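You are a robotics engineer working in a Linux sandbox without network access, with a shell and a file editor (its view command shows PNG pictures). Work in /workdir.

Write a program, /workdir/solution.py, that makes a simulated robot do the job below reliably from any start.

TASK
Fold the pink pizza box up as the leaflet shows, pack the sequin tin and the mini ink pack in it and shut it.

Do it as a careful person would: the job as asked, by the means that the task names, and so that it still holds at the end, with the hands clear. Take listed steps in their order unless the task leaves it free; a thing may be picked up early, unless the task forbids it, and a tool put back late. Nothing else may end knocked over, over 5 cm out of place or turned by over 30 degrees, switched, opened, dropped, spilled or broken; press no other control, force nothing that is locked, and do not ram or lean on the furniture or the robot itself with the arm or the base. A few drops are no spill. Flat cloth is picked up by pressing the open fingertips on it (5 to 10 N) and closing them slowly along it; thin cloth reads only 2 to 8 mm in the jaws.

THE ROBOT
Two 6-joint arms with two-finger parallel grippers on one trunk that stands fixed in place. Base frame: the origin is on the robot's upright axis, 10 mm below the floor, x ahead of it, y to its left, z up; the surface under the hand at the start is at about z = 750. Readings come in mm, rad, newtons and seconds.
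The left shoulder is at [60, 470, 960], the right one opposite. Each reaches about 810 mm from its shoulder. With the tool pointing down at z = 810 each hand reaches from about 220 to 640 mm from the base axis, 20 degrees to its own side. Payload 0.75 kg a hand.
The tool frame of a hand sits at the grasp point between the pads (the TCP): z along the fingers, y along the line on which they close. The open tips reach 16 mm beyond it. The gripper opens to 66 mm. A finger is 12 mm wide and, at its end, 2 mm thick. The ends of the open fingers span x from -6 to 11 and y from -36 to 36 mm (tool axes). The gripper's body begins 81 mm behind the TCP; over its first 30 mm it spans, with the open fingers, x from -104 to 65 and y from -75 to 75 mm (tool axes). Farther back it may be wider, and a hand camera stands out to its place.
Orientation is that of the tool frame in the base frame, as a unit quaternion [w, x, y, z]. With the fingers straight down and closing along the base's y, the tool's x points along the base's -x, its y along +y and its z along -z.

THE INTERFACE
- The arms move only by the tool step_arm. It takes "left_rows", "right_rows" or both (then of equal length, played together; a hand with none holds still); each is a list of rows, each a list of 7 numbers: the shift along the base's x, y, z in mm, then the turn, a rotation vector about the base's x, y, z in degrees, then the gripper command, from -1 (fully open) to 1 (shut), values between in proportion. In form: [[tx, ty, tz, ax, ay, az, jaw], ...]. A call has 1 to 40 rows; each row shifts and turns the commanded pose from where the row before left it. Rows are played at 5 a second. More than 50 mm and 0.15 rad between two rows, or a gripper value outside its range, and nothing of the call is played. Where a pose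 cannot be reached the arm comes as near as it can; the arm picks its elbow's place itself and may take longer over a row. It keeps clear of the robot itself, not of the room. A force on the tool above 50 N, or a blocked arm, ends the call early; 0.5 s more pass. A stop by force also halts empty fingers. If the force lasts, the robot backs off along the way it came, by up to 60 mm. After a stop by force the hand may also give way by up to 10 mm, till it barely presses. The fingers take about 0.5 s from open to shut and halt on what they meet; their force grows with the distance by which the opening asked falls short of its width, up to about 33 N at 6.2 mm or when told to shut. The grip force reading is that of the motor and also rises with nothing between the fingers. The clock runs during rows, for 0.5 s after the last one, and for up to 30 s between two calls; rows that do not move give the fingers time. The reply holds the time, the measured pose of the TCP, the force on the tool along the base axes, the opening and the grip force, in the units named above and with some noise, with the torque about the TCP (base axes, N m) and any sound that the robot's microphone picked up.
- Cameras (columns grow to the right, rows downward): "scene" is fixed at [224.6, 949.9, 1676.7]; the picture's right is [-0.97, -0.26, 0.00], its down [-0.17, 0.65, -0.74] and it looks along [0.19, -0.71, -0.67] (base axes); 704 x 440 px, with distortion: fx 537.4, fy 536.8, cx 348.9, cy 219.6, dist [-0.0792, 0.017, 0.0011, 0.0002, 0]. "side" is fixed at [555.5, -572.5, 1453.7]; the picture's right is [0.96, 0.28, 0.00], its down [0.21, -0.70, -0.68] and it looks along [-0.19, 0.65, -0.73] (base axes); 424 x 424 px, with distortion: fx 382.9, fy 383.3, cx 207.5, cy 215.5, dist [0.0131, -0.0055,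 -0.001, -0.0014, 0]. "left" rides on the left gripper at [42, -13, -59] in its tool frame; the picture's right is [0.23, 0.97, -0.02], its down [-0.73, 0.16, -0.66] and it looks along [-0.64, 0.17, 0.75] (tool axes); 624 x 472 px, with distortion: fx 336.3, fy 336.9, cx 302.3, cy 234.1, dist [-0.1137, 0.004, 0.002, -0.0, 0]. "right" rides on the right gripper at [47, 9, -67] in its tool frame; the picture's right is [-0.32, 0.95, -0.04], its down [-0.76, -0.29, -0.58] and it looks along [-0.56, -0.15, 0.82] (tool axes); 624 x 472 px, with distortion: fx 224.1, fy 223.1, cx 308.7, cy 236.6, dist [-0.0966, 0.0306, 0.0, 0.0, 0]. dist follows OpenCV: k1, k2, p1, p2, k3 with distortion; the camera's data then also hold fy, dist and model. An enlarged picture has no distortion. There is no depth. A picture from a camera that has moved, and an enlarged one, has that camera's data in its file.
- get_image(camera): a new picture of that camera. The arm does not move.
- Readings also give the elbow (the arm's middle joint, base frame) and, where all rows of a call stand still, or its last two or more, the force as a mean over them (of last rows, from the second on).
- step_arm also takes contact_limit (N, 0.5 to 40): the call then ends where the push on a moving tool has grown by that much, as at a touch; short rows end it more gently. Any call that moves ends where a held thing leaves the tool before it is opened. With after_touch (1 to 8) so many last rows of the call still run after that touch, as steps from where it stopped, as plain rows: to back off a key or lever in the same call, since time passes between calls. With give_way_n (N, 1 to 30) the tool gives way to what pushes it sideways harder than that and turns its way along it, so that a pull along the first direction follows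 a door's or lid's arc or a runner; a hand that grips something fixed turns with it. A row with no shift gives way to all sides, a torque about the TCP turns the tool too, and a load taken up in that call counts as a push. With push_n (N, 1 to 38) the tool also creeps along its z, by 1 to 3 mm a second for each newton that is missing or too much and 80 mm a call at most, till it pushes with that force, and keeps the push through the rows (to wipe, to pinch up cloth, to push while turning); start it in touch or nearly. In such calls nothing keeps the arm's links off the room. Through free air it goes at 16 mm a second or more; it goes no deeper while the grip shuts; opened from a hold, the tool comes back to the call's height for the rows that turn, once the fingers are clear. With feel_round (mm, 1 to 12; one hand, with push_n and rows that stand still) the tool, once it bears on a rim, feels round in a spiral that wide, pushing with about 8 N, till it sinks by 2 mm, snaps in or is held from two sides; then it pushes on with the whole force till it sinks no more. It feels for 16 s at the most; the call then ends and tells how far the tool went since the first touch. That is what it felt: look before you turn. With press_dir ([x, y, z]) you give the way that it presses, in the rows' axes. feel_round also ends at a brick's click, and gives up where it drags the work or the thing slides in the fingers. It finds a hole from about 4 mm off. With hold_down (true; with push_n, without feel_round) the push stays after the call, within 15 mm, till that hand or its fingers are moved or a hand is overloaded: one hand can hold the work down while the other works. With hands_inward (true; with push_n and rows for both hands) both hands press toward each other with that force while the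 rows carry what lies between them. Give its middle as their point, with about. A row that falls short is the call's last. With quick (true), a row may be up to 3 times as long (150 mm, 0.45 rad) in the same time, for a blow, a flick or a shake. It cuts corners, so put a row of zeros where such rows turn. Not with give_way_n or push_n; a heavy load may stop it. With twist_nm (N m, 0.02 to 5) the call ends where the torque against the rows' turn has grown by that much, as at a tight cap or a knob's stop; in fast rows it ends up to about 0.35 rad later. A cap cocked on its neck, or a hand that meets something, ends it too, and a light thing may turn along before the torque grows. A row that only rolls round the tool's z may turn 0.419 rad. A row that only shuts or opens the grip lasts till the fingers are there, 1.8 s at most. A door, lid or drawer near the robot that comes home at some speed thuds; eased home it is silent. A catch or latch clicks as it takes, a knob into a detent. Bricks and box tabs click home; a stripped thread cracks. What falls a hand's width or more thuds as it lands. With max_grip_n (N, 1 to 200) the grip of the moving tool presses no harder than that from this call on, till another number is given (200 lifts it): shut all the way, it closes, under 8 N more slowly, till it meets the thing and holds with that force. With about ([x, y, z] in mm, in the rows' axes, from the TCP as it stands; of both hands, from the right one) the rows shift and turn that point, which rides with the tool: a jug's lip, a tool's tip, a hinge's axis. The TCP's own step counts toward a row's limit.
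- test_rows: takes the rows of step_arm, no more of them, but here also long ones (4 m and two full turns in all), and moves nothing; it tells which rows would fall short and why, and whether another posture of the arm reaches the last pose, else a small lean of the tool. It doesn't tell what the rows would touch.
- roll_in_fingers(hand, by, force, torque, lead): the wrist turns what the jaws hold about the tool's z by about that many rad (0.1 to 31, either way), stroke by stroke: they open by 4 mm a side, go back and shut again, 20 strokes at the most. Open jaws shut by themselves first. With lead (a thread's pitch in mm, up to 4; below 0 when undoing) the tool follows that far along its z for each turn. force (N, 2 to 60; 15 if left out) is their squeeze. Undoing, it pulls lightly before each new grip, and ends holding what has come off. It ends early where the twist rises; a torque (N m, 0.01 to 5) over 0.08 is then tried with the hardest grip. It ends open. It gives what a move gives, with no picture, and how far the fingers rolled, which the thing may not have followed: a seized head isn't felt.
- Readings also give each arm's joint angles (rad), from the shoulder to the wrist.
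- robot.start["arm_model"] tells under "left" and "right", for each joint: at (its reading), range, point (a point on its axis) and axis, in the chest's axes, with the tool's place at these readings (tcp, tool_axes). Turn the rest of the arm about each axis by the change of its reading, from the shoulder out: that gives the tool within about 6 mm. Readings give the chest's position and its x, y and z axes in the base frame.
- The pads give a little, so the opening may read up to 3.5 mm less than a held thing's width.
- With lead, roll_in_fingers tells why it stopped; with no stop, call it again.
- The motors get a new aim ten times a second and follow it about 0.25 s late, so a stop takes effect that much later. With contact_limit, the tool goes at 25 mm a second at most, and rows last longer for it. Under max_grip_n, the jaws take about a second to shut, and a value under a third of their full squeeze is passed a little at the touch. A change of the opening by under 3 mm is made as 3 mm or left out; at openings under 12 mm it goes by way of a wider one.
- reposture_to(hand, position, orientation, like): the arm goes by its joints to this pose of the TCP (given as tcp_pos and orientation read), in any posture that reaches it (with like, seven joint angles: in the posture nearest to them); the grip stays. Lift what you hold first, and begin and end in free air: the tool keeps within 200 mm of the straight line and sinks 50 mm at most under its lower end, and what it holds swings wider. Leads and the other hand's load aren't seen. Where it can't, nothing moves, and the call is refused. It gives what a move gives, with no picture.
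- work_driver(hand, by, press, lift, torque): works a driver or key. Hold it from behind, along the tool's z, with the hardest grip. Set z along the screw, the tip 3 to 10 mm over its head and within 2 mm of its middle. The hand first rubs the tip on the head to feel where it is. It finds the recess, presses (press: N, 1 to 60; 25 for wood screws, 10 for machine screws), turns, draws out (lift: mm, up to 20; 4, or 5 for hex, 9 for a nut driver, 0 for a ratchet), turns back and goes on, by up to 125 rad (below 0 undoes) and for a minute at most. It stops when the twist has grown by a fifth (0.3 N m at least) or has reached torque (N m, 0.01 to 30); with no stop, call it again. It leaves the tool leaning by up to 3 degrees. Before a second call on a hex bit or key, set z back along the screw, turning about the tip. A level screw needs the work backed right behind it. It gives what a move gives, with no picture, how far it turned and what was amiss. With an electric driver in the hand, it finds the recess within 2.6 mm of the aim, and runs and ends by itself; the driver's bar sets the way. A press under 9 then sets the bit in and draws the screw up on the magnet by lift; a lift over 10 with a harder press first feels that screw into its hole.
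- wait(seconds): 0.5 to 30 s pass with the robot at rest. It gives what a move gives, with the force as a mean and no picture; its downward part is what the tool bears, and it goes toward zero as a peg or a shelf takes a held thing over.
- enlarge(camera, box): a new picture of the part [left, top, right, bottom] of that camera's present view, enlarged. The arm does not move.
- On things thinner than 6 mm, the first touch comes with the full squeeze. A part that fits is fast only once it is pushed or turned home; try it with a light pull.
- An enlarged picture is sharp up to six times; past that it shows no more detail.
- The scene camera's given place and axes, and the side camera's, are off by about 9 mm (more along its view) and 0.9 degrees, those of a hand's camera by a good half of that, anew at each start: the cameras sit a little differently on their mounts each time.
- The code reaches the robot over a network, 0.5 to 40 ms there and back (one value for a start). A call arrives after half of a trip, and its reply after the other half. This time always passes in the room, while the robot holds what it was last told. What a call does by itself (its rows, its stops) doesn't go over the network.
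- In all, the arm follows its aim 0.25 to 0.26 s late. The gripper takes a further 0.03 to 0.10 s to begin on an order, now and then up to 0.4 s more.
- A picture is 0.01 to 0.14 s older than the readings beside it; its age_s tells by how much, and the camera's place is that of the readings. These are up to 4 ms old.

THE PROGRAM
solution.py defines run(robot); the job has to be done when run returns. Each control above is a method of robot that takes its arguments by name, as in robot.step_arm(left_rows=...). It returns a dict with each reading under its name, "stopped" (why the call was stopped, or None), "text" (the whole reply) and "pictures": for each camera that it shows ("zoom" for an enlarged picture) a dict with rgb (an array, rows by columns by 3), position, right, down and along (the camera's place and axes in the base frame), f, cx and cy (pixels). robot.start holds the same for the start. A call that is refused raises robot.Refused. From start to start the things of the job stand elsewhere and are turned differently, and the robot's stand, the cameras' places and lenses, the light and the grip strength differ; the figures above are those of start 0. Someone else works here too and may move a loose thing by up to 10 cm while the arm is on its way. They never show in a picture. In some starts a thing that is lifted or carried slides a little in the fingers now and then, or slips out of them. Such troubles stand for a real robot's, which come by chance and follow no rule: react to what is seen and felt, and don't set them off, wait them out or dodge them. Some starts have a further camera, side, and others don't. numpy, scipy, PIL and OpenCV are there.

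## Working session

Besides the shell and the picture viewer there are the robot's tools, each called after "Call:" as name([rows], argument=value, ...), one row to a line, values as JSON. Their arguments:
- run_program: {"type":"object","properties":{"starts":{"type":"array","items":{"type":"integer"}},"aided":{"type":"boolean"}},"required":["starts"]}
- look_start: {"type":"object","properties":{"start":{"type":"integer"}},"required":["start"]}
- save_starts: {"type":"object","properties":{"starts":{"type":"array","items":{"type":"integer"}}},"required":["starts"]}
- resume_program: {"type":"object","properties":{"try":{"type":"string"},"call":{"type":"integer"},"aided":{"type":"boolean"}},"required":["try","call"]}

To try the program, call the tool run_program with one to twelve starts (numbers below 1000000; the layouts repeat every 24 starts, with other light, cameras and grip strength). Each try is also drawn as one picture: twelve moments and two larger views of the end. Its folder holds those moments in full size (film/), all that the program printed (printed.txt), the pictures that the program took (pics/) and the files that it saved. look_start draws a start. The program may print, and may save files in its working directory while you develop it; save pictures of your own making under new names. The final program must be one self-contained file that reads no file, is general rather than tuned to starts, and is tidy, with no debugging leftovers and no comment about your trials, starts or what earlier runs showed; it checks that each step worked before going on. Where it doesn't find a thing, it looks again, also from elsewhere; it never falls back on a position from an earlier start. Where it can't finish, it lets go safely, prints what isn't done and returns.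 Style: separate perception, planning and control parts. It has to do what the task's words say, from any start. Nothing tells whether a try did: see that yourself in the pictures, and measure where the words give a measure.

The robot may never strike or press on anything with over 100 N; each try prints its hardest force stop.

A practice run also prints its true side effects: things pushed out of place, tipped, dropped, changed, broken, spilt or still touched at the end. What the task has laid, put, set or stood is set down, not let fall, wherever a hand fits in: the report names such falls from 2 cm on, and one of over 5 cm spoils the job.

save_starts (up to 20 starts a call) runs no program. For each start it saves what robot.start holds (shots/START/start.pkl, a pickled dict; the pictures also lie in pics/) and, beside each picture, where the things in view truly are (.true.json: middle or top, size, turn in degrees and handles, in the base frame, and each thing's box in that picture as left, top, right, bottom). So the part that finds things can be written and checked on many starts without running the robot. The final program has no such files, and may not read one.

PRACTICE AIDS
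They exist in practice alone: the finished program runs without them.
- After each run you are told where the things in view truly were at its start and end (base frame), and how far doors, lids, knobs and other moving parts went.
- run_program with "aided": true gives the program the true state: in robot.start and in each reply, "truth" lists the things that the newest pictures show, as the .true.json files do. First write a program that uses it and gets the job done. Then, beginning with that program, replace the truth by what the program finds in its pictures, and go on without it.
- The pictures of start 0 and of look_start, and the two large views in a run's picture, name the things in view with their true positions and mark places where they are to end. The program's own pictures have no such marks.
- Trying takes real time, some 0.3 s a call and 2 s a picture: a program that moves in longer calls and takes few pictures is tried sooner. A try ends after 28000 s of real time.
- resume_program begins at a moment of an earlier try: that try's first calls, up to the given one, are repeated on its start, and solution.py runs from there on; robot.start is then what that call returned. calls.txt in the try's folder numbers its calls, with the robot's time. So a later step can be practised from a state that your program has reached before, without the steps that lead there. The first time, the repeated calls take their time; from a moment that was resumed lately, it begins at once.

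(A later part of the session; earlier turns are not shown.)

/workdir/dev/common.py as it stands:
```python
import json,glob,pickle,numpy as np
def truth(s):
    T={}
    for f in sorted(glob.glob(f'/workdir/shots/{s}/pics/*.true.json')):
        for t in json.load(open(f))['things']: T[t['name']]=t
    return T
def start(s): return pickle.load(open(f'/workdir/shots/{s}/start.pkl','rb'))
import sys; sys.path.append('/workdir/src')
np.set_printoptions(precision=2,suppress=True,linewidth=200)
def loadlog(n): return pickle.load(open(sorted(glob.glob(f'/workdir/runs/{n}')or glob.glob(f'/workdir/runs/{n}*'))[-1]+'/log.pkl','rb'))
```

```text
truly, parts that move: pink pizza box right back ear turns from 90 (shut) to 0 (open) degrees: 0 at the start, -0.3 to 144.5 on the way, 89.5 at the end; pink pizza box right lid wing turns from 90 (shut) to 0 (open) degrees: 0 at the start, 0 to 149.6 on the way, 88.6 at the end; pink pizza box right side turns from 90 (shut) to 0 (open) degrees: -0 at the start, -0 to 136.4 on the way, 89.8 at the end; pink pizza box lid turns from 90 (shut) to 0 (open) degrees: 0 at the start, -17.3 to 95.1 on the way, 95 at the end; pink pizza box back wall turns from 90 (shut) to 0 (open) degrees: -0 at the start, -1 to 90.5 on the way, 87.8 at the end; pink pizza box lid flap turns from 90 (shut) to 0 (open) degrees: 0 at the start, -27.6 to 108.5 on the way, 84.7 at the end; pink pizza box right front ear turns from 90 (shut) to 0 (open) degrees: -0 at the start, -0.4 to 150.1 on the way, 89.6 at the end; pink pizza box inner wall turns from 90 (shut) to 0 (open) degrees: -0 at the start, -5.9 to 132.3 on the way, 83.4 at the end
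DONE

start 47: the program ran to its end; ended at 1440 s after 661 calls; force stops 0; side effects: none; picture: runs/069_start47/film.png
truly, at the start (base frame, mm): pink pizza box middle [368.0, 177.0, 732.0], turned -6.0 degrees; sequin tin middle [513.0, -149.0, 746.0], turned -173.0 degrees; pink pizza box inside top [368.0, 178.0, 733.0], turned -6.0 degrees; mini ink pack middle [452.0, -231.0, 747.0], turned 13.0 degrees; pink pizza box front wall middle [359.0, 86.0, 732.0], turned to -0.0 degrees (shut 90.0, open 0.0); pink pizza box right side middle [474.0, 166.0, 732.0], turned to -0.0 degrees (shut 90.0, open 0.0); small project board middle [485.0, -190.0, 735.0], turned 122.0 degrees; pink pizza box wall top middle [356.0, 58.0, 732.0], turned to -0.0 degrees (shut 90.0, open 0.0); pink pizza box back wall middle [377.0, 267.0, 732.0], turned to -0.0 degrees (shut 90.0, open 0.0); pink pizza box right front ear middle [465.0, 75.0, 732.0], turned to -0.0 degrees (shut 90.0, open 0.0); pink pizza box left side middle [261.0, 187.0, 732.0], turned to -0.0 degrees (shut 90.0, open 0.0); pink pizza box inner wall middle [353.0, 30.0, 732.0], turned to -0.0 degrees (shut 90.0, open 0.0); pink pizza box right back ear middle [483.0, 256.0, 732.0], turned to 0.0 degrees (shut 90.0, open 0.0); pink pizza box left front ear middle [253.0, 96.0, 732.0], turned to -0.0 degrees (shut 90.0, open 0.0); pink pizza box left back ear middle [270.0, 277.0, 732.0], turned to 0.0 degrees (shut 90.0, open 0.0); pink pizza box lid middle [385.0, 353.0, 732.0], turned to 0.0 degrees (shut 90.0, open 0.0)
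truly, at the end (base frame, mm): pink pizza box middle [355.0, 115.0, 732.0], turned -5.0 degrees; sequin tin middle [385.0, 116.0, 740.0], turned -171.0 degrees; pink pizza box inside top [355.0, 116.0, 733.0], turned -5.0 degrees; mini ink pack middle [326.0, 125.0, 741.0], turned -95.0 degrees; small project board middle [485.0, -190.0, 735.0], turned 122.0 degrees; pink pizza box back wall middle [362.0, 180.0, 758.0], turned to 87.8 degrees (shut 90.0, open 0.0); pink pizza box left back ear middle [308.0, 182.0, 758.0], turned to 89.5 degrees (shut 90.0, open 0.0); pink pizza box lid middle [356.0, 121.0, 781.0], turned to 95.0 degrees (shut 90.0, open 0.0); pink pizza box right back ear middle [414.0, 172.0, 757.0], turned to 89.5 degrees (shut 90.0, open 0.0); purple dotty washi roll middle [483.0, -462.0, 738.0], turned -25.0 degrees; pink pizza box left lid wing middle [278.0, 126.0, 761.0], turned to 89.3 degrees (shut 90.0, open 0.0); pink pizza box left side middle [275.0, 123.0, 758.0], turned to 89.8 degrees (shut 90.0, open 0.0); pink pizza box wall top middle [349.0, 53.0, 784.0], turned to 95.4 degrees (shut 90.0, open 0.0); pink pizza box right lid wing middle [433.0, 111.0, 761.0], turned to 90.4 degrees (shut 90.0, open 0.0); teal dotty washi roll middle [557.0, -446.0, 738.0], turned -128.0 degrees; pink pizza box right side middle [436.0, 107.0, 758.0], turned to 90.5 degrees (shut 90.0, open 0.0)
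truly, parts that move: pink pizza box front wall turns from 90 (shut) to 0 (open) degrees: -0 at the start, -3.7 to 90.5 on the way, 89.5 at the end; pink pizza box right side turns from 90 (shut) to 0 (open) degrees: -0 at the start, -0 to 136.7 on the way, 90.5 at the end; pink pizza box wall top turns from 90 (shut) to 0 (open) degrees: -0 at the start, -4.7 to 96.9 on the way, 95.4 at the end; pink pizza box back wall turns from 90 (shut) to 0 (open) degrees: -0 at the start, -1.1 to 90.5 on the way, 87.8 at the end; pink pizza box right front ear turns from 90 (shut) to 0 (open) degrees: -0 at the start, -0.7 to 150.8 on the way, 89.6 at the end; pink pizza box left side turns from 90 (shut) to 0 (open) degrees: -0 at the start, -0 to 135 on the way, 89.8 at the end; pink pizza box inner wall turns from 90 (shut) to 0 (open) degrees: -0 at the start, -3.2 to 132.1 on the way, 83.9 at the end; pink pizza box right back ear turns from 90 (shut) to 0 (open) degrees: 0 at the start, -0.1 to 150.3 on the way, 89.5 at the end
DONE

start 30: the program ran to its end; ended at 1411 s after 597 calls; force stops 1, the hardest at 50 N; side effects: sequin tin was let fall 4 cm into its place; picture: runs/069_start30/film.png
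truly, at the start (base frame, mm): pink pizza box middle [368.0, 153.0, 736.0], turned 51.0 degrees; sequin tin middle [301.0, -170.0, 752.0], turned 166.0 degrees; pink pizza box inside top [367.0, 154.0, 737.0], turned 51.0 degrees; mini ink pack middle [372.0, -205.0, 752.0], turned 147.0 degrees; pink pizza box right side middle [435.0, 237.0, 736.0], turned to -0.0 degrees (shut 90.0, open 0.0); pink pizza box right back ear middle [364.0, 292.0, 736.0], turned to 0.0 degrees (shut 90.0, open 0.0); small project board middle [336.0, -203.0, 740.0], turned -109.0 degrees; pink pizza box back wall middle [297.0, 210.0, 736.0], turned to -0.0 degrees (shut 90.0, open 0.0); pink pizza box right front ear middle [506.0, 179.0, 736.0], turned to -0.0 degrees (shut 90.0, open 0.0); pink pizza box front wall middle [439.0, 96.0, 736.0], turned to -0.0 degrees (shut 90.0, open 0.0); pink pizza box right lid wing middle [287.0, 342.0, 736.0], turned to 0.0 degrees (shut 90.0, open 0.0); pink pizza box wall top middle [461.0, 79.0, 736.0], turned to -0.0 degrees (shut 90.0, open 0.0); pink pizza box lid middle [229.0, 264.0, 736.0], turned to -0.0 degrees (shut 90.0, open 0.0); pink pizza box left front ear middle [373.0, 12.0, 736.0], turned to -0.0 degrees (shut 90.0, open 0.0); pizza box leaflet middle [672.0, 198.0, 868.0], turned -95.0 degrees; pink pizza box inner wall middle [483.0, 61.0, 736.0], turned to 0.0 degrees (shut 90.0, open 0.0)
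truly, at the end (base frame, mm): pink pizza box middle [338.0, 67.0, 736.0], turned -7.0 degrees; sequin tin middle [372.0, 39.0, 746.0], turned 85.0 degrees; pink pizza box inside top [338.0, 68.0, 737.0], turned -7.0 degrees; mini ink pack middle [308.0, 69.0, 746.0], turned -95.0 degrees; small project board middle [336.0, -203.0, 740.0], turned -109.0 degrees; teal dotty washi roll middle [360.0, -431.0, 743.0], turned -125.0 degrees; purple dotty washi roll middle [229.0, -418.0, 743.0], turned -71.0 degrees; pink pizza box lid middle [339.0, 72.0, 785.0], turned to 95.0 degrees (shut 90.0, open 0.0); pink pizza box wall top middle [330.0, 5.0, 788.0], turned to 95.6 degrees (shut 90.0, open 0.0); pink pizza box back wall middle [346.0, 132.0, 763.0], turned to 87.8 degrees (shut 90.0, open 0.0); pink pizza box left back ear middle [293.0, 135.0, 762.0], turned to 89.5 degrees (shut 90.0, open 0.0); pink pizza box right back ear middle [398.0, 122.0, 762.0], turned to 89.5 degrees (shut 90.0, open 0.0); keeper bar middle [461.0, -479.0, 741.0], turned -105.0 degrees; pink pizza box front wall middle [330.0, 2.0, 763.0], turned to 89.5 degrees (shut 90.0, open 0.0); pink pizza box right front ear middle [381.0, -2.0, 762.0], turned to 89.6 degrees (shut 90.0, open 0.0); pink pizza box inner wall middle [331.0, 7.0, 762.0], turned to 83.7 degrees (shut 90.0, open 0.0)
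truly, parts that move: pink pizza box right side turns from 90 (shut) to 0 (open) degrees: -0 at the start, -0 to 135.8 on the way, 90.9 at the end; pink pizza box right back ear turns from 90 (shut) to 0 (open) degrees: 0 at the start, 0 to 146.7 on the way, 89.5 at the end; pink pizza box back wall turns from 90 (shut) to 0 (open) degrees: -0 at the start, -1.3 to 90.5 on the way, 87.8 at the end; pink pizza box right front ear turns from 90 (shut) to 0 (open) degrees: -0 at the start, -0.4 to 147.2 on the way, 89.6 at the end; pink pizza box front wall turns from 90 (shut) to 0 (open) degrees: -0 at the start, -2 to 90.5 on the way, 89.5 at the end; pink pizza box right lid wing turns from 90 (shut) to 0 (open) degrees: 0 at the start, 0 to 152 on the way, 90.6 at the end; pink pizza box wall top turns from 90 (shut) to 0 (open) degrees: -0 at the start, -4.4 to 97.1 on the way, 95.6 at the end; pink pizza box lid turns from 90 (shut) to 0 (open) degrees: -0 at the start, -4.7 to 95 on the way, 95 at the end
DONE

start 31: the program ran to its end; ended at 1350 s after 560 calls; force stops 0; side effects: none; picture: runs/069_start31/film.png
truly, at the start (base frame, mm): pink pizza box middle [365.0, 43.0, 741.0], turned -3.0 degrees; sequin tin middle [318.0, -362.0, 756.0], turned -56.0 degrees; pink pizza box inside top [365.0, 45.0, 742.0], turned -3.0 degrees; mini ink pack middle [277.0, -282.0, 756.0], turned 89.0 degrees; pink pizza box left front ear middle [253.0, -42.0, 741.0], turned to -0.0 degrees (shut 90.0, open 0.0); pink pizza box left side middle [258.0, 50.0, 741.0], turned to -0.0 degrees (shut 90.0, open 0.0); pink pizza box front wall middle [359.0, -47.0, 741.0], turned to -0.0 degrees (shut 90.0, open 0.0); pink pizza box wall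 top middle [358.0, -76.0, 741.0], turned to -0.0 degrees (shut 90.0, open 0.0); pink pizza box inner wall middle [356.0, -103.0, 741.0], turned to 0.0 degrees (shut 90.0, open 0.0); pink pizza box left back ear middle [263.0, 139.0, 741.0], turned to 0.0 degrees (shut 90.0, open 0.0); pink pizza box back wall middle [370.0, 134.0, 741.0], turned to -0.0 degrees (shut 90.0, open 0.0); pink pizza box right front ear middle [466.0, -54.0, 741.0], turned to -0.0 degrees (shut 90.0, open 0.0); pink pizza box right side middle [471.0, 37.0, 741.0], turned to -0.0 degrees (shut 90.0, open 0.0); small project board middle [292.0, -316.0, 744.0], turned 12.0 degrees; tea towel middle [607.0, -412.0, 767.0], its own corners [[589.0, -368.0, 745.0], [698.0, -390.0, 751.0], [709.0, -454.0, 824.0], [507.0, -512.0, 752.0]], 23% lying open; grey tub middle [605.0, -394.0, 780.0], turned -99.0 degrees
truly, at the end (base frame, mm): pink pizza box middle [374.0, 115.0, 741.0], turned -12.0 degrees; sequin tin middle [403.0, 111.0, 750.0], turned -57.0 degrees; pink pizza box inside top [374.0, 116.0, 742.0], turned -12.0 degrees; mini ink pack middle [343.0, 124.0, 750.0], turned 78.0 degrees; small project board middle [291.0, -317.0, 744.0], turned 12.0 degrees; pink pizza box left back ear middle [335.0, 187.0, 767.0], turned to 89.5 degrees (shut 90.0, open 0.0); pink pizza box back wall middle [388.0, 179.0, 767.0], turned to 87.8 degrees (shut 90.0, open 0.0); pink pizza box lid middle [375.0, 120.0, 790.0], turned to 95.0 degrees (shut 90.0, open 0.0); pink pizza box right back ear middle [439.0, 164.0, 766.0], turned to 89.5 degrees (shut 90.0, open 0.0); pink pizza box left lid wing middle [299.0, 134.0, 770.0], turned to 90.9 degrees (shut 90.0, open 0.0); pink pizza box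 left side middle [294.0, 132.0, 767.0], turned to 89.8 degrees (shut 90.0, open 0.0); pink pizza box wall top middle [360.0, 54.0, 792.0], turned to 95.9 degrees (shut 90.0, open 0.0); pink pizza box right lid wing middle [449.0, 101.0, 770.0], turned to 91.3 degrees (shut 90.0, open 0.0); grey tub middle [605.0, -394.0, 780.0], turned -99.0 degrees; pink pizza box right side middle [452.0, 97.0, 767.0], turned to 90.9 degrees (shut 90.0, open 0.0); tea towel middle [607.0, -412.0, 767.0], its own corners [[589.0, -368.0, 745.0], [698.0, -390.0, 751.0], [709.0, -454.0, 824.0], [507.0, -512.0, 752.0]], 23% lying open
truly, parts that move: pink pizza box left front ear turns from 90 (shut) to 0 (open) degrees: -0 at the start, -0.4 to 147.3 on the way, 89.6 at the end; pink pizza box left side turns from 90 (shut) to 0 (open) degrees: -0 at the start, -0 to 135.7 on the way, 89.8 at the end; pink pizza box front wall turns from 90 (shut) to 0 (open) degrees: -0 at the start, -2.6 to 91 on the way, 89.5 at the end; pink pizza box wall top turns from 90 (shut) to 0 (open) degrees: -0 at the start, -4.5 to 96.9 on the way, 95.9 at the end; pink pizza box inner wall turns from 90 (shut) to 0 (open) degrees: 0 at the start, -6.6 to 127 on the way, 83.3 at the end; pink pizza box left back ear turns from 90 (shut) to 0 (open) degrees: 0 at the start, -0.8 to 146.9 on the way, 89.5 at the end; pink pizza box back wall turns from 90 (shut) to 0 (open) degrees: -0 at the start, -1 to 90.5 on the way, 87.8 at the end; pink pizza box right front ear turns from 90 (shut) to 0 (open) degrees: -0 at the start, -0.5 to 148.7 on the way, 89.6 at the end
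DONE

start 24: the program ran to its end; ended at 1384 s after 634 calls; force stops 0; side effects: none; picture: runs/069_start24/film.png
truly, at the start (base frame, mm): pink pizza box middle [417.0, 109.0, 750.0], turned -2.0 degrees; sequin tin middle [489.0, -254.0, 766.0], turned -36.0 degrees; pink pizza box inside top [417.0, 110.0, 751.0], turned -2.0 degrees; mini ink pack middle [420.0, -230.0, 766.0], turned -120.0 degrees; pink pizza box inner wall middle [412.0, -38.0, 750.0], turned to 0.0 degrees (shut 90.0, open 0.0); pink pizza box left side middle [310.0, 112.0, 750.0], turned to -0.0 degrees (shut 90.0, open 0.0); small project board middle [444.0, -245.0, 753.0], turned 44.0 degrees; pink pizza box wall top middle [413.0, -10.0, 750.0], turned to -0.0 degrees (shut 90.0, open 0.0); pink pizza box left back ear middle [314.0, 202.0, 750.0], turned to 0.0 degrees (shut 90.0, open 0.0); pink pizza box left front ear middle [308.0, 21.0, 750.0], turned to -0.0 degrees (shut 90.0, open 0.0); pink pizza box front wall middle [414.0, 18.0, 750.0], turned to -0.0 degrees (shut 90.0, open 0.0); pink pizza box back wall middle [420.0, 199.0, 750.0], turned to -0.0 degrees (shut 90.0, open 0.0); pink pizza box left lid wing middle [326.0, 293.0, 750.0], turned to 0.0 degrees (shut 90.0, open 0.0); pink pizza box lid middle [423.0, 286.0, 750.0], turned to 0.0 degrees (shut 90.0, open 0.0); pink pizza box right side middle [524.0, 105.0, 750.0], turned to -0.0 degrees (shut 90.0, open 0.0); pink pizza box right front ear middle [521.0, 14.0, 750.0], turned to -0.0 degrees (shut 90.0, open 0.0)
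truly, at the end (base frame, mm): pink pizza box middle [324.0, 148.0, 750.0], turned -6.0 degrees; sequin tin middle [356.0, 145.0, 760.0], turned 80.0 degrees; pink pizza box inside top [324.0, 149.0, 751.0], turned -6.0 degrees; mini ink pack middle [293.0, 149.0, 760.0], turned -94.0 degrees; small project board middle [444.0, -245.0, 753.0], turned 44.0 degrees; purple dotty washi roll middle [315.0, -468.0, 756.0], turned -100.0 degrees; teal dotty washi roll middle [418.0, -487.0, 756.0], turned -139.0 degrees; pink pizza box back wall middle [331.0, 213.0, 777.0], turned to 87.8 degrees (shut 90.0, open 0.0); pink pizza box right back ear middle [383.0, 204.0, 776.0], turned to 89.5 degrees (shut 90.0, open 0.0); pink pizza box lid middle [324.0, 153.0, 799.0], turned to 95.0 degrees (shut 90.0, open 0.0); pink pizza box left back ear middle [278.0, 216.0, 776.0], turned to 89.5 degrees (shut 90.0, open 0.0); pink pizza box right lid wing middle [401.0, 142.0, 780.0], turned to 90.4 degrees (shut 90.0, open 0.0); pink pizza box right side middle [404.0, 139.0, 777.0], turned to 90.6 degrees (shut 90.0, open 0.0); pink pizza box left lid wing middle [247.0, 159.0, 780.0], turned to 89.9 degrees (shut 90.0, open 0.0); orange dotty washi roll middle [395.0, -563.0, 756.0], turned 127.0 degrees; pink pizza box left side middle [243.0, 157.0, 777.0], turned to 89.8 degrees (shut 90.0, open 0.0)
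truly, parts that move: pink pizza box inner wall turns from 90 (shut) to 0 (open) degrees: 0 at the start, 0 to 133.6 on the way, 83.8 at the end; pink pizza box left side turns from 90 (shut) to 0 (open) degrees: -0 at the start, -0 to 136 on the way, 89.8 at the end; pink pizza box wall top turns from 90 (shut) to 0 (open) degrees: -0 at the start, -4.7 to 96.8 on the way, 95.5 at the end; pink pizza box left back ear turns from 90 (shut) to 0 (open) degrees: 0 at the start, -0.2 to 148.3 on the way, 89.5 at the end; pink pizza box left front ear turns from 90 (shut) to 0 (open) degrees: -0 at the start, -0.3 to 147.6 on the way, 89.6 at the end; pink pizza box front wall turns from 90 (shut) to 0 (open) degrees: -0 at the start, -3.6 to 90.5 on the way, 89.5 at the end; pink pizza box back wall turns from 90 (shut) to 0 (open) degrees: -0 at the start, -1 to 90.5 on the way, 87.8 at the end; pink pizza box left lid wing turns from 90 (shut) to 0 (open) degrees: 0 at the start, 0 to 150.9 on the way, 89.9 at the end
DONE

start 121: the program ran to its end; ended at 1537 s after 717 calls; force stops 0; side effects: none; picture: runs/069_start121/film.png
truly, at the start (base frame, mm): pink pizza box middle [386.0, 236.0, 748.0], turned 30.0 degrees; sequin tin middle [458.0, -25.0, 764.0], turned 148.0 degrees; pink pizza box inside top [386.0, 237.0, 749.0], turned 30.0 degrees; mini ink pack middle [357.0, -21.0, 765.0], turned 96.0 degrees; pink pizza box right back ear middle [433.0, 367.0, 748.0], turned to -0.0 degrees (shut 90.0, open 0.0); pink pizza box back wall middle [340.0, 314.0, 748.0], turned to 0.0 degrees (shut 90.0, open 0.0); pizza box leaflet middle [625.0, 348.0, 880.0], turned -79.0 degrees; pink pizza box right side middle [479.0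, 290.0, 748.0], turned to -0.0 degrees (shut 90.0, open 0.0); pink pizza box right lid wing middle [379.0, 441.0, 748.0], turned to -0.0 degrees (shut 90.0, open 0.0); pink pizza box lid middle [297.0, 389.0, 748.0], turned to -0.0 degrees (shut 90.0, open 0.0); pink pizza box left back ear middle [249.0, 260.0, 748.0], turned to 0.0 degrees (shut 90.0, open 0.0); small project board middle [395.0, -15.0, 752.0], turned 92.0 degrees; pink pizza box left lid wing middle [211.0, 343.0, 748.0], turned to 0.0 degrees (shut 90.0, open 0.0); pink pizza box left side middle [294.0, 182.0, 748.0], turned to 0.0 degrees (shut 90.0, open 0.0); pink pizza box front wall middle [432.0, 157.0, 748.0], turned to 0.0 degrees (shut 90.0, open 0.0); pink pizza box right front ear middle [524.0, 210.0, 748.0], turned to -0.0 degrees (shut 90.0, open 0.0)
truly, at the end (base frame, mm): pink pizza box middle [291.0, 160.0, 748.0], turned -5.0 degrees; sequin tin middle [321.0, 163.0, 757.0], turned 141.0 degrees; pink pizza box inside top [291.0, 161.0, 749.0], turned -5.0 degrees; mini ink pack middle [260.0, 163.0, 757.0], turned 85.0 degrees; purple dotty washi roll middle [410.0, -336.0, 754.0], turned -27.0 degrees; teal dotty washi roll middle [508.0, -385.0, 754.0], turned -120.0 degrees; pink pizza box lid middle [292.0, 165.0, 797.0], turned to 95.0 degrees (shut 90.0, open 0.0); pink pizza box right back ear middle [349.0, 218.0, 773.0], turned to 89.5 degrees (shut 90.0, open 0.0); pink pizza box back wall middle [297.0, 225.0, 774.0], turned to 87.8 degrees (shut 90.0, open 0.0); pink pizza box left back ear middle [243.0, 227.0, 774.0], turned to 89.5 degrees (shut 90.0, open 0.0); pink pizza box right lid wing middle [369.0, 157.0, 777.0], turned to 90.1 degrees (shut 90.0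, open 0.0); pink pizza box right side middle [372.0, 153.0, 774.0], turned to 91.2 degrees (shut 90.0, open 0.0); small project board middle [395.0, -18.0, 751.0], turned 92.0 degrees; pink pizza box wall top middle [286.0, 98.0, 800.0], turned to 96.9 degrees (shut 90.0, open 0.0); pink pizza box left lid wing middle [214.0, 170.0, 777.0], turned to 89.5 degrees (shut 90.0, open 0.0); pink pizza box left side middle [211.0, 167.0, 774.0], turned to 89.8 degrees (shut 90.0, open 0.0)
truly, parts that move: pink pizza box right back ear turns from 90 (shut) to 0 (open) degrees: -0 at the start, -0 to 149.9 on the way, 89.5 at the end; pink pizza box back wall turns from 90 (shut) to 0 (open) degrees: 0 at the start, -1.3 to 90.5 on the way, 87.8 at the end; pink pizza box right side turns from 90 (shut) to 0 (open) degrees: -0 at the start, -0 to 136 on the way, 91.2 at the end; pink pizza box right lid wing turns from 90 (shut) to 0 (open) degrees: -0 at the start, -0 to 151.4 on the way, 90.1 at the end; pink pizza box lid turns from 90 (shut) to 0 (open) degrees: -0 at the start, -12.9 to 95 on the way, 95 at the end; pink pizza box left back ear turns from 90 (shut) to 0 (open) degrees: 0 at the start, -1.3 to 148 on the way, 89.5 at the end; pink pizza box left lid wing turns from 90 (shut) to 0 (open) degrees: 0 at the start, 0 to 150.9 on the way, 89.5 at the end; pink pizza box left side turns from 90 (shut) to 0 (open) degrees: 0 at the start, 0 to 135.2 on the way, 89.8 at the end
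DONE

start 98: the program ran to its end; ended at 1505 s after 690 calls; force stops 0; side effects: none; picture: runs/069_start98/film.png
truly, at the start (base frame, mm): pink pizza box middle [452.0, 291.0, 744.0], turned 126.0 degrees; sequin tin middle [396.0, -136.0, 760.0], turned 54.0 degrees; pink pizza box inside top [451.0, 291.0, 745.0], turned 126.0 degrees; mini ink pack middle [486.0, -98.0, 760.0], turned 29.0 degrees; pink pizza box right side middle [388.0, 378.0, 744.0], turned to -0.0 degrees (shut 90.0, open 0.0); pink pizza box right front ear middle [462.0, 432.0, 744.0], turned to -0.0 degrees (shut 90.0, open 0.0); small project board middle [438.0, -127.0, 748.0], turned -51.0 degrees; pink pizza box right back ear middle [316.0, 324.0, 744.0], turned to 0.0 degrees (shut 90.0, open 0.0); pink pizza box front wall middle [525.0, 345.0, 744.0], turned to -0.0 degrees (shut 90.0, open 0.0); pink pizza box left lid wing middle [364.0, 106.0, 744.0], turned to 0.0 degrees (shut 90.0, open 0.0); pink pizza box back wall middle [379.0, 238.0, 744.0], turned to -0.0 degrees (shut 90.0, open 0.0); pink pizza box wall top middle [548.0, 362.0, 744.0], turned to 0.0 degrees (shut 90.0, open 0.0); pink pizza box inner wall middle [570.0, 379.0, 744.0], turned to 0.0 degrees (shut 90.0, open 0.0); pink pizza box right lid wing middle [248.0, 262.0, 744.0], turned to 0.0 degrees (shut 90.0, open 0.0); pink pizza box lid flap middle [242.0, 137.0, 744.0], turned to 0.0 degrees (shut 90.0, open 0.0); pink pizza box left back ear middle [443.0, 152.0, 744.0], turned to 0.0 degrees (shut 90.0, open 0.0)
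truly, at the end (base frame, mm): pink pizza box middle [360.0, 112.0, 744.0], turned -9.0 degrees; sequin tin middle [391.0, 115.0, 753.0], turned 46.0 degrees; pink pizza box inside top [360.0, 113.0, 745.0], turned -9.0 degrees; mini ink pack middle [327.0, 121.0, 753.0], turned 83.0 degrees; purple dotty washi roll middle [412.0, -372.0, 750.0], turned 14.0 degrees; small project board middle [437.0, -126.0, 748.0], turned -51.0 degrees; green dotty washi roll middle [474.0, -435.0, 750.0], turned -147.0 degrees; teal dotty washi roll middle [536.0, -348.0, 750.0], turned -134.0 degrees; pink pizza box back wall middle [370.0, 176.0, 770.0], turned to 87.8 degrees (shut 90.0, open 0.0); pink pizza box left back ear middle [317.0, 181.0, 770.0], turned to 89.5 degrees (shut 90.0, open 0.0); pink pizza box lid middle [361.0, 117.0, 793.0], turned to 95.0 degrees (shut 90.0, open 0.0); pink pizza box right back ear middle [422.0, 165.0, 770.0], turned to 89.5 degrees (shut 90.0, open 0.0); orange dotty washi roll middle [554.0, -417.0, 750.0], turned 130.0 degrees; pink pizza box left lid wing middle [284.0, 126.0, 773.0], turned to 90.2 degrees (shut 90.0, open 0.0); pink pizza box wall top middle [351.0, 50.0, 796.0], turned to 95.5 degrees (shut 90.0, open 0.0); pink pizza box left side middle [280.0, 124.0, 770.0], turned to 89.8 degrees (shut 90.0, open 0.0)
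truly, parts that move: pink pizza box right side turns from 90 (shut) to 0 (open) degrees: -0 at the start, -0 to 136.8 on the way, 90.7 at the end; pink pizza box right front ear turns from 90 (shut) to 0 (open) degrees: -0 at the start, -0.4 to 149.5 on the way, 89.6 at the end; pink pizza box right back ear turns from 90 (shut) to 0 (open) degrees: 0 at the start, -0.4 to 148.7 on the way, 89.5 at the end; pink pizza box front wall turns from 90 (shut) to 0 (open) degrees: -0 at the start, -0.9 to 90.5 on the way, 89.5 at the end; pink pizza box left lid wing turns from 90 (shut) to 0 (open) degrees: 0 at the start, 0 to 151.7 on the way, 90.2 at the end; pink pizza box back wall turns from 90 (shut) to 0 (open) degrees: -0 at the start, -1.3 to 90.5 on the way, 87.8 at the end; pink pizza box wall top turns from 90 (shut) to 0 (open) degrees: 0 at the start, -3.7 to 97 on the way, 95.5 at the end; pink pizza box inner wall turns from 90 (shut) to 0 (open) degrees: 0 at the start, 0 to 128.1 on the way, 83.7 at the end
DONE

start 28: the program ran to its end; ended at 1436 s after 642 calls; force stops 0; side effects: none; picture: runs/069_start28/film.png
truly, at the start (base frame, mm): pink pizza box middle [402.0, 58.0, 750.0], turned 16.0 degrees; sequin tin middle [320.0, -190.0, 765.0], turned 168.0 degrees; pink pizza box inside top [402.0, 59.0, 751.0], turned 16.0 degrees; mini ink pack middle [387.0, -260.0, 766.0], turned 1.0 degrees; small project board middle [354.0, -245.0, 753.0], turned -153.0 degrees; pink pizza box left back ear middle [274.0, 114.0, 750.0], turned to 0.0 degrees (shut 90.0, open 0.0); pink pizza box back wall middle [377.0, 145.0, 750.0], turned to -0.0 degrees (shut 90.0, open 0.0); pink pizza box left side middle [299.0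, 28.0, 750.0], turned to -0.0 degrees (shut 90.0, open 0.0); pink pizza box inner wall middle [443.0, -83.0, 750.0], turned to -0.0 degrees (shut 90.0, open 0.0); pink pizza box left lid wing middle [258.0, 204.0, 750.0], turned to 0.0 degrees (shut 90.0, open 0.0); pink pizza box lid middle [352.0, 228.0, 750.0], turned to 0.0 degrees (shut 90.0, open 0.0); pink pizza box left front ear middle [325.0, -60.0, 750.0], turned to -0.0 degrees (shut 90.0, open 0.0); pink pizza box wall top middle [436.0, -57.0, 750.0], turned to -0.0 degrees (shut 90.0, open 0.0); pink pizza box front wall middle [428.0, -29.0, 750.0], turned to -0.0 degrees (shut 90.0, open 0.0); pink pizza box right back ear middle [479.0, 174.0, 750.0], turned to 0.0 degrees (shut 90.0, open 0.0); pink pizza box right side middle [505.0, 88.0, 750.0], turned to -0.0 degrees (shut 90.0, open 0.0)
truly, at the end (base frame, mm): pink pizza box middle [391.0, 100.0, 750.0], turned -7.0 degrees; sequin tin middle [425.0, 108.0, 759.0], turned 160.0 degrees; pink pizza box inside top [392.0, 101.0, 751.0], turned -7.0 degrees; mini ink pack middle [359.0, 103.0, 760.0], turned 85.0 degrees; small project board middle [354.0, -245.0, 753.0], turned -153.0 degrees; pink pizza box back wall middle [400.0, 165.0, 776.0], turned to 87.8 degrees (shut 90.0, open 0.0); pink pizza box left back ear middle [347.0, 169.0, 775.0], turned to 89.5 degrees (shut 90.0, open 0.0); pink pizza box lid middle [392.0, 105.0, 799.0], turned to 95.0 degrees (shut 90.0, open 0.0); pink pizza box right back ear middle [452.0, 155.0, 775.0], turned to 89.5 degrees (shut 90.0, open 0.0); pink pizza box wall top middle [383.0, 38.0, 801.0], turned to 95.4 degrees (shut 90.0, open 0.0); pink pizza box left lid wing middle [315.0, 113.0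, 779.0], turned to 90.1 degrees (shut 90.0, open 0.0); purple dotty washi roll middle [205.0, -533.0, 756.0], turned -57.0 degrees; pink pizza box left side middle [311.0, 110.0, 776.0], turned to 89.8 degrees (shut 90.0, open 0.0); pink pizza box front wall middle [383.0, 35.0, 776.0], turned to 89.5 degrees (shut 90.0, open 0.0); pink pizza box left front ear middle [332.0, 44.0, 775.0], turned to 89.6 degrees (shut 90.0, open 0.0); pink pizza box right lid wing middle [468.0, 93.0, 779.0], turned to 91.5 degrees (shut 90.0, open 0.0)
truly, parts that move: pink pizza box left back ear turns from 90 (shut) to 0 (open) degrees: 0 at the start, 0 to 146.5 on the way, 89.5 at the end; pink pizza box back wall turns from 90 (shut) to 0 (open) degrees: -0 at the start, -1.2 to 90.5 on the way, 87.8 at the end; pink pizza box left side turns from 90 (shut) to 0 (open) degrees: -0 at the start, -0 to 135 on the way, 89.8 at the end; pink pizza box inner wall turns from 90 (shut) to 0 (open) degrees: -0 at the start, -2.9 to 138.6 on the way, 83.9 at the end; pink pizza box left lid wing turns from 90 (shut) to 0 (open) degrees: 0 at the start, 0 to 150.8 on the way, 90.1 at the end; pink pizza box lid turns from 90 (shut) to 0 (open) degrees: 0 at the start, -11.5 to 95 on the way, 95 at the end; pink pizza box left front ear turns from 90 (shut) to 0 (open) degrees: -0 at the start, -0.8 to 150 on the way, 89.6 at the end; pink pizza box wall top turns from 90 (shut) to 0 (open) degrees: -0 at the start, -4.6 to 97 on the way, 95.4 at the end
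DONE

start 32: the program ran to its end; ended at 287 s after 178 calls; force stops 0; side effects: none; picture: runs/069_start32/film.png
truly, at the start (base frame, mm): pink pizza box middle [481.0, 96.0, 747.0], turned -20.0 degrees; sequin tin middle [405.0, -165.0, 762.0], turned -2.0 degrees; pink pizza box inside top [482.0, 97.0, 748.0], turned -20.0 degrees; mini ink pack middle [472.0, -229.0, 762.0], turned -143.0 degrees; pink pizza box left side middle [381.0, 133.0, 747.0], turned to -0.0 degrees (shut 90.0, open 0.0); pink pizza box left front ear middle [349.0, 48.0, 747.0], turned to -0.0 degrees (shut 90.0, open 0.0); pink pizza box left back ear middle [413.0, 218.0, 747.0], turned to 0.0 degrees (shut 90.0, open 0.0); pink pizza box front wall middle [450.0, 11.0, 747.0], turned to -0.0 degrees (shut 90.0, open 0.0); pink pizza box wall top middle [440.0, -16.0, 747.0], turned to -0.0 degrees (shut 90.0, open 0.0); pink pizza box back wall middle [513.0, 181.0, 747.0], turned to -0.0 degrees (shut 90.0, open 0.0); pink pizza box inner wall middle [430.0, -42.0, 747.0], turned to 0.0 degrees (shut 90.0, open 0.0); pink pizza box left lid wing middle [454.0, 300.0, 747.0], turned to 0.0 degrees (shut 90.0, open 0.0); small project board middle [449.0, -207.0, 750.0], turned -111.0 degrees; pink pizza box lid middle [543.0, 262.0, 747.0], turned to 0.0 degrees (shut 90.0, open 0.0); pink pizza box right side middle [582.0, 59.0, 747.0], turned to -0.0 degrees (shut 90.0, open 0.0); pink pizza box right front ear middle [549.0, -27.0, 747.0], turned to -0.0 degrees (shut 90.0, open 0.0)
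truly, at the end (base frame, mm): pink pizza box middle [481.0, 96.0, 747.0], turned -20.0 degrees; sequin tin middle [405.0, -165.0, 762.0], turned -2.0 degrees; pink pizza box inside top [482.0, 97.0, 748.0], turned -20.0 degrees; mini ink pack middle [472.0, -229.0, 762.0], turned -143.0 degrees; small project board middle [449.0, -207.0, 750.0], turned -111.0 degrees; pink pizza box inner wall middle [430.0, -42.0, 747.0], turned to 0.0 degrees (shut 90.0, open 0.0); purple dotty washi roll middle [314.0, -520.0, 754.0], turned -11.0 degrees; pink pizza box left lid wing middle [454.0, 300.0, 747.0], turned to 0.0 degrees (shut 90.0, open 0.0); pink pizza box wall top middle [440.0, -16.0, 747.0], turned to -0.0 degrees (shut 90.0, open 0.0); teal dotty washi roll middle [405.0, -538.0, 754.0], turned -162.0 degrees; pink pizza box front wall middle [450.0, 11.0, 747.0], turned to -0.0 degrees (shut 90.0, open 0.0); pink pizza box left back ear middle [413.0, 218.0, 747.0], turned to 0.0 degrees (shut 90.0, open 0.0); pink pizza box lid flap middle [572.0, 340.0, 747.0], turned to 0.0 degrees (shut 90.0, open 0.0); pink pizza box left front ear middle [349.0, 48.0, 747.0], turned to -0.0 degrees (shut 90.0, open 0.0); pink pizza box right front ear middle [549.0, -27.0, 747.0], turned to -0.0 degrees (shut 90.0, open 0.0); pink pizza box lid middle [543.0, 262.0, 747.0], turned to 0.0 degrees (shut 90.0, open 0.0)
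truly, parts that move: pink pizza box left side turns from 90 (shut) to 0 (open) degrees: -0 at the start, -0 to -0 on the way, -0 at the end; pink pizza box left front ear turns from 90 (shut) to 0 (open) degrees: -0 at the start, -0 to -0 on the way, -0 at the end; pink pizza box left back ear turns from 90 (shut) to 0 (open) degrees: 0 at the start, 0 to 0 on the way, 0 at the end; pink pizza box front wall turns from 90 (shut) to 0 (open) degrees: -0 at the start, -0 to -0 on the way, -0 at the end; pink pizza box wall top turns from 90 (shut) to 0 (open) degrees: -0 at the start, -0 to -0 on the way, -0 at the end; pink pizza box back wall turns from 90 (shut) to 0 (open) degrees: -0 at the start, -0 to -0 on the way, -0 at the end; pink pizza box inner wall turns from 90 (shut) to 0 (open) degrees: 0 at the start, 0 to 0 on the way, 0 at the end; pink pizza box left lid wing turns from 90 (shut) to 0 (open) degrees: 0 at the start, 0 to 0 on the way, 0 at the end
FAILED survey the flat box was not found

start 33: the program ran to its end; ended at 1388 s after 618 calls; force stops 0; side effects: none; picture: runs/069_start33/film.png
truly, at the start (base frame, mm): pink pizza box middle [478.0, 149.0, 736.0], turned 30.0 degrees; sequin tin middle [359.0, -158.0, 751.0], turned 58.0 degrees; pink pizza box inside top [477.0, 150.0, 737.0], turned 30.0 degrees; mini ink pack middle [338.0, -232.0, 752.0], turned -20.0 degrees; pink pizza box left back ear middle [340.0, 173.0, 736.0], turned to 0.0 degrees (shut 90.0, open 0.0); pink pizza box back wall middle [432.0, 227.0, 736.0], turned to -0.0 degrees (shut 90.0, open 0.0); pink pizza box left lid wing middle [302.0, 257.0, 736.0], turned to 0.0 degrees (shut 90.0, open 0.0); pink pizza box lid middle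 [388.0, 303.0, 736.0], turned to 0.0 degrees (shut 90.0, open 0.0); pink pizza box left side middle [385.0, 95.0, 736.0], turned to -0.0 degrees (shut 90.0, open 0.0); pink pizza box lid flap middle [346.0, 374.0, 736.0], turned to 0.0 degrees (shut 90.0, open 0.0); pink pizza box right back ear middle [524.0, 281.0, 736.0], turned to 0.0 degrees (shut 90.0, open 0.0); pink pizza box right lid wing middle [470.0, 354.0, 736.0], turned to 0.0 degrees (shut 90.0, open 0.0); small project board middle [352.0, -185.0, 739.0], turned -179.0 degrees; pink pizza box left front ear middle [431.0, 16.0, 736.0], turned to -0.0 degrees (shut 90.0, open 0.0); pink pizza box right side middle [570.0, 203.0, 736.0], turned to -0.0 degrees (shut 90.0, open 0.0); pink pizza box front wall middle [523.0, 71.0, 736.0], turned to -0.0 degrees (shut 90.0, open 0.0)
truly, at the end (base frame, mm): pink pizza box middle [374.0, 96.0, 736.0], turned -7.0 degrees; sequin tin middle [402.0, 97.0, 745.0], turned 48.0 degrees; pink pizza box inside top [374.0, 98.0, 737.0], turned -7.0 degrees; mini ink pack middle [340.0, 106.0, 746.0], turned -97.0 degrees; small project board middle [352.0, -185.0, 739.0], turned -179.0 degrees; purple dotty washi roll middle [372.0, -473.0, 743.0], turned -96.0 degrees; teal dotty washi roll middle [444.0, -491.0, 743.0], turned -151.0 degrees; pink pizza box back wall middle [381.0, 161.0, 763.0], turned to 87.8 degrees (shut 90.0, open 0.0); pink pizza box left back ear middle [328.0, 165.0, 762.0], turned to 89.5 degrees (shut 90.0, open 0.0); pink pizza box wall top middle [366.0, 34.0, 788.0], turned to 95.7 degrees (shut 90.0, open 0.0); pink pizza box right back ear middle [434.0, 152.0, 762.0], turned to 89.5 degrees (shut 90.0, open 0.0); pink pizza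 box lid middle [374.0, 102.0, 785.0], turned to 95.0 degrees (shut 90.0, open 0.0); pink pizza box front wall middle [366.0, 32.0, 763.0], turned to 89.5 degrees (shut 90.0, open 0.0); pink pizza box inner wall middle [367.0, 37.0, 762.0], turned to 83.6 degrees (shut 90.0, open 0.0); pink pizza box right front ear middle [417.0, 28.0, 762.0], turned to 89.6 degrees (shut 90.0, open 0.0); pink pizza box left front ear middle [315.0, 41.0, 762.0], turned to 89.6 degrees (shut 90.0, open 0.0)
truly, parts that move: pink pizza box left back ear turns from 90 (shut) to 0 (open) degrees: 0 at the start, -0.2 to 147 on the way, 89.5 at the end; pink pizza box back wall turns from 90 (shut) to 0 (open) degrees: -0 at the start, -0.9 to 90.5 on the way, 87.8 at the end; pink pizza box left lid wing turns from 90 (shut) to 0 (open) degrees: 0 at the start, 0 to 149.9 on the way, 88.1 at the end; pink pizza box lid turns from 90 (shut) to 0 (open) degrees: 0 at the start, -16.5 to 95 on the way, 95 at the end; pink pizza box left side turns from 90 (shut) to 0 (open) degrees: -0 at the start, -0 to 135.5 on the way, 89.8 at the end; pink pizza box lid flap turns from 90 (shut) to 0 (open) degrees: 0 at the start, -34.9 to 115.5 on the way, 84.7 at the end; pink pizza box right back ear turns from 90 (shut) to 0 (open) degrees: 0 at the start, 0 to 150.3 on the way, 89.5 at the end; pink pizza box right lid wing turns from 90 (shut) to 0 (open) degrees: 0 at the start, 0 to 150.3 on the way, 88.4 at the end
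DONE
```

```bash
cd /workdir; cp -r src src_069; sed -n '/fold_lid done/,/INK_PACK done/p' runs/069_start30/dev.txt | cut -c1-200; cat runs/069_start32/dev.txt | cut -c1-200; cat dev/sv.py
```

```text
[405 fold_lid done]
419  item ST [0.83, 0.82, -0.1, 0.66, -0.08, 0.74] err 1.6 -0.2 1.6 w-2.4 in box -14 -318 27
   seen 0.8 [ 1.5 -0.3  0. ]
427 carry e 3 2 1 F9 w45.4/8 B 380 139 -12 
428 carry e 2 -1 0 F10 w45.4/8 B 380 139 -12 
429 carry e -2 1 1 F11 w45.4/8 B 380 139 -12 
432 carry e -1 -0 0 F23 w44.6/5 B 387 190 -9 
FAULT 433 stopped in row 6 (right hand): the held thing left the tool; the commanded pose is now the
436 set e 1 6 13 F22 w0.0/16 B 378 158 -16 
442  look q0.82 1s B 382 150 -15  | err  
449  item ST [0.82, 0.58] err -0.5 0.5 0.8 w-1.6 in box 32 -26 19
[449 pack TIN done]
455  item MIP [0.86, 0.87] err 1.1 0.5 0.5 w0.0 in box 81 -346 25
  move to 350 120 -4
466  look q0.78 1s B 357 117 -4  | err BW-4 L+7 LF-6 
   seen 0.8 [0.9 0.7 0. ]
474 carry e 1 -1 -3 F3 w44.1/7 B 357 117 -4 
475 carry e 0 0 -2 F7 w44.1/7 B 357 117 -4 
477 carry e -1 -0 -2 F14 w44.1/7 B 357 117 -4 
480 carry e -1 -3 -3 F21 w44.1/7 B 357 117 -4 
481 set e -3 -3 -4 F19 w44.1/7 B 352 119 -6 
487  look q0.75 0s B 344 118 -7  | err  
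494  item MIP [0.85, 0.88] err 0.1 -1.0 0.5 w0.3 in box -29 -1 19
[494 pack INK_PACK done]
FAILED survey the flat box was not found
"""sv.py RUNGLOB: replays the survey"""
from common import *
from d_planning import *
import b_perception as bp, time
_r=bp.resect
def rs(view,T,box,reaches):
    x = np.zeros(6)
    e=_r(view,T,box,reaches)
    OUT.append(view.camera[0]+('%d/%d'%(len(e.pixels),len(e.expected)) if e else '--'))
    return e
bp.resect=rs
for d in sorted(glob.glob('/workdir/runs/'+sys.argv[1])):
    L=pickle.load(open(d+'/log.pkl','rb'))[:64]; s=Survey(); OUT=[]; t=time.time()
    for n,k,r in L:
        if 'left_force' in r: last=r
        if n=='get_image' or (n=='enlarge' and k['camera'] in('scene','side') and s.blank): s.add(View(k['camera'],list(r['pictures'].values())[0],last))
    ok=s.settle()
    print(d[14:],ok,s.count(LEFT),s.count(RIGHT),' '.join(OUT),s.blank and [round(s.blank[k]) for k in('x','y','z','yaw')],'%.0fs'%(time.time()-t))
```

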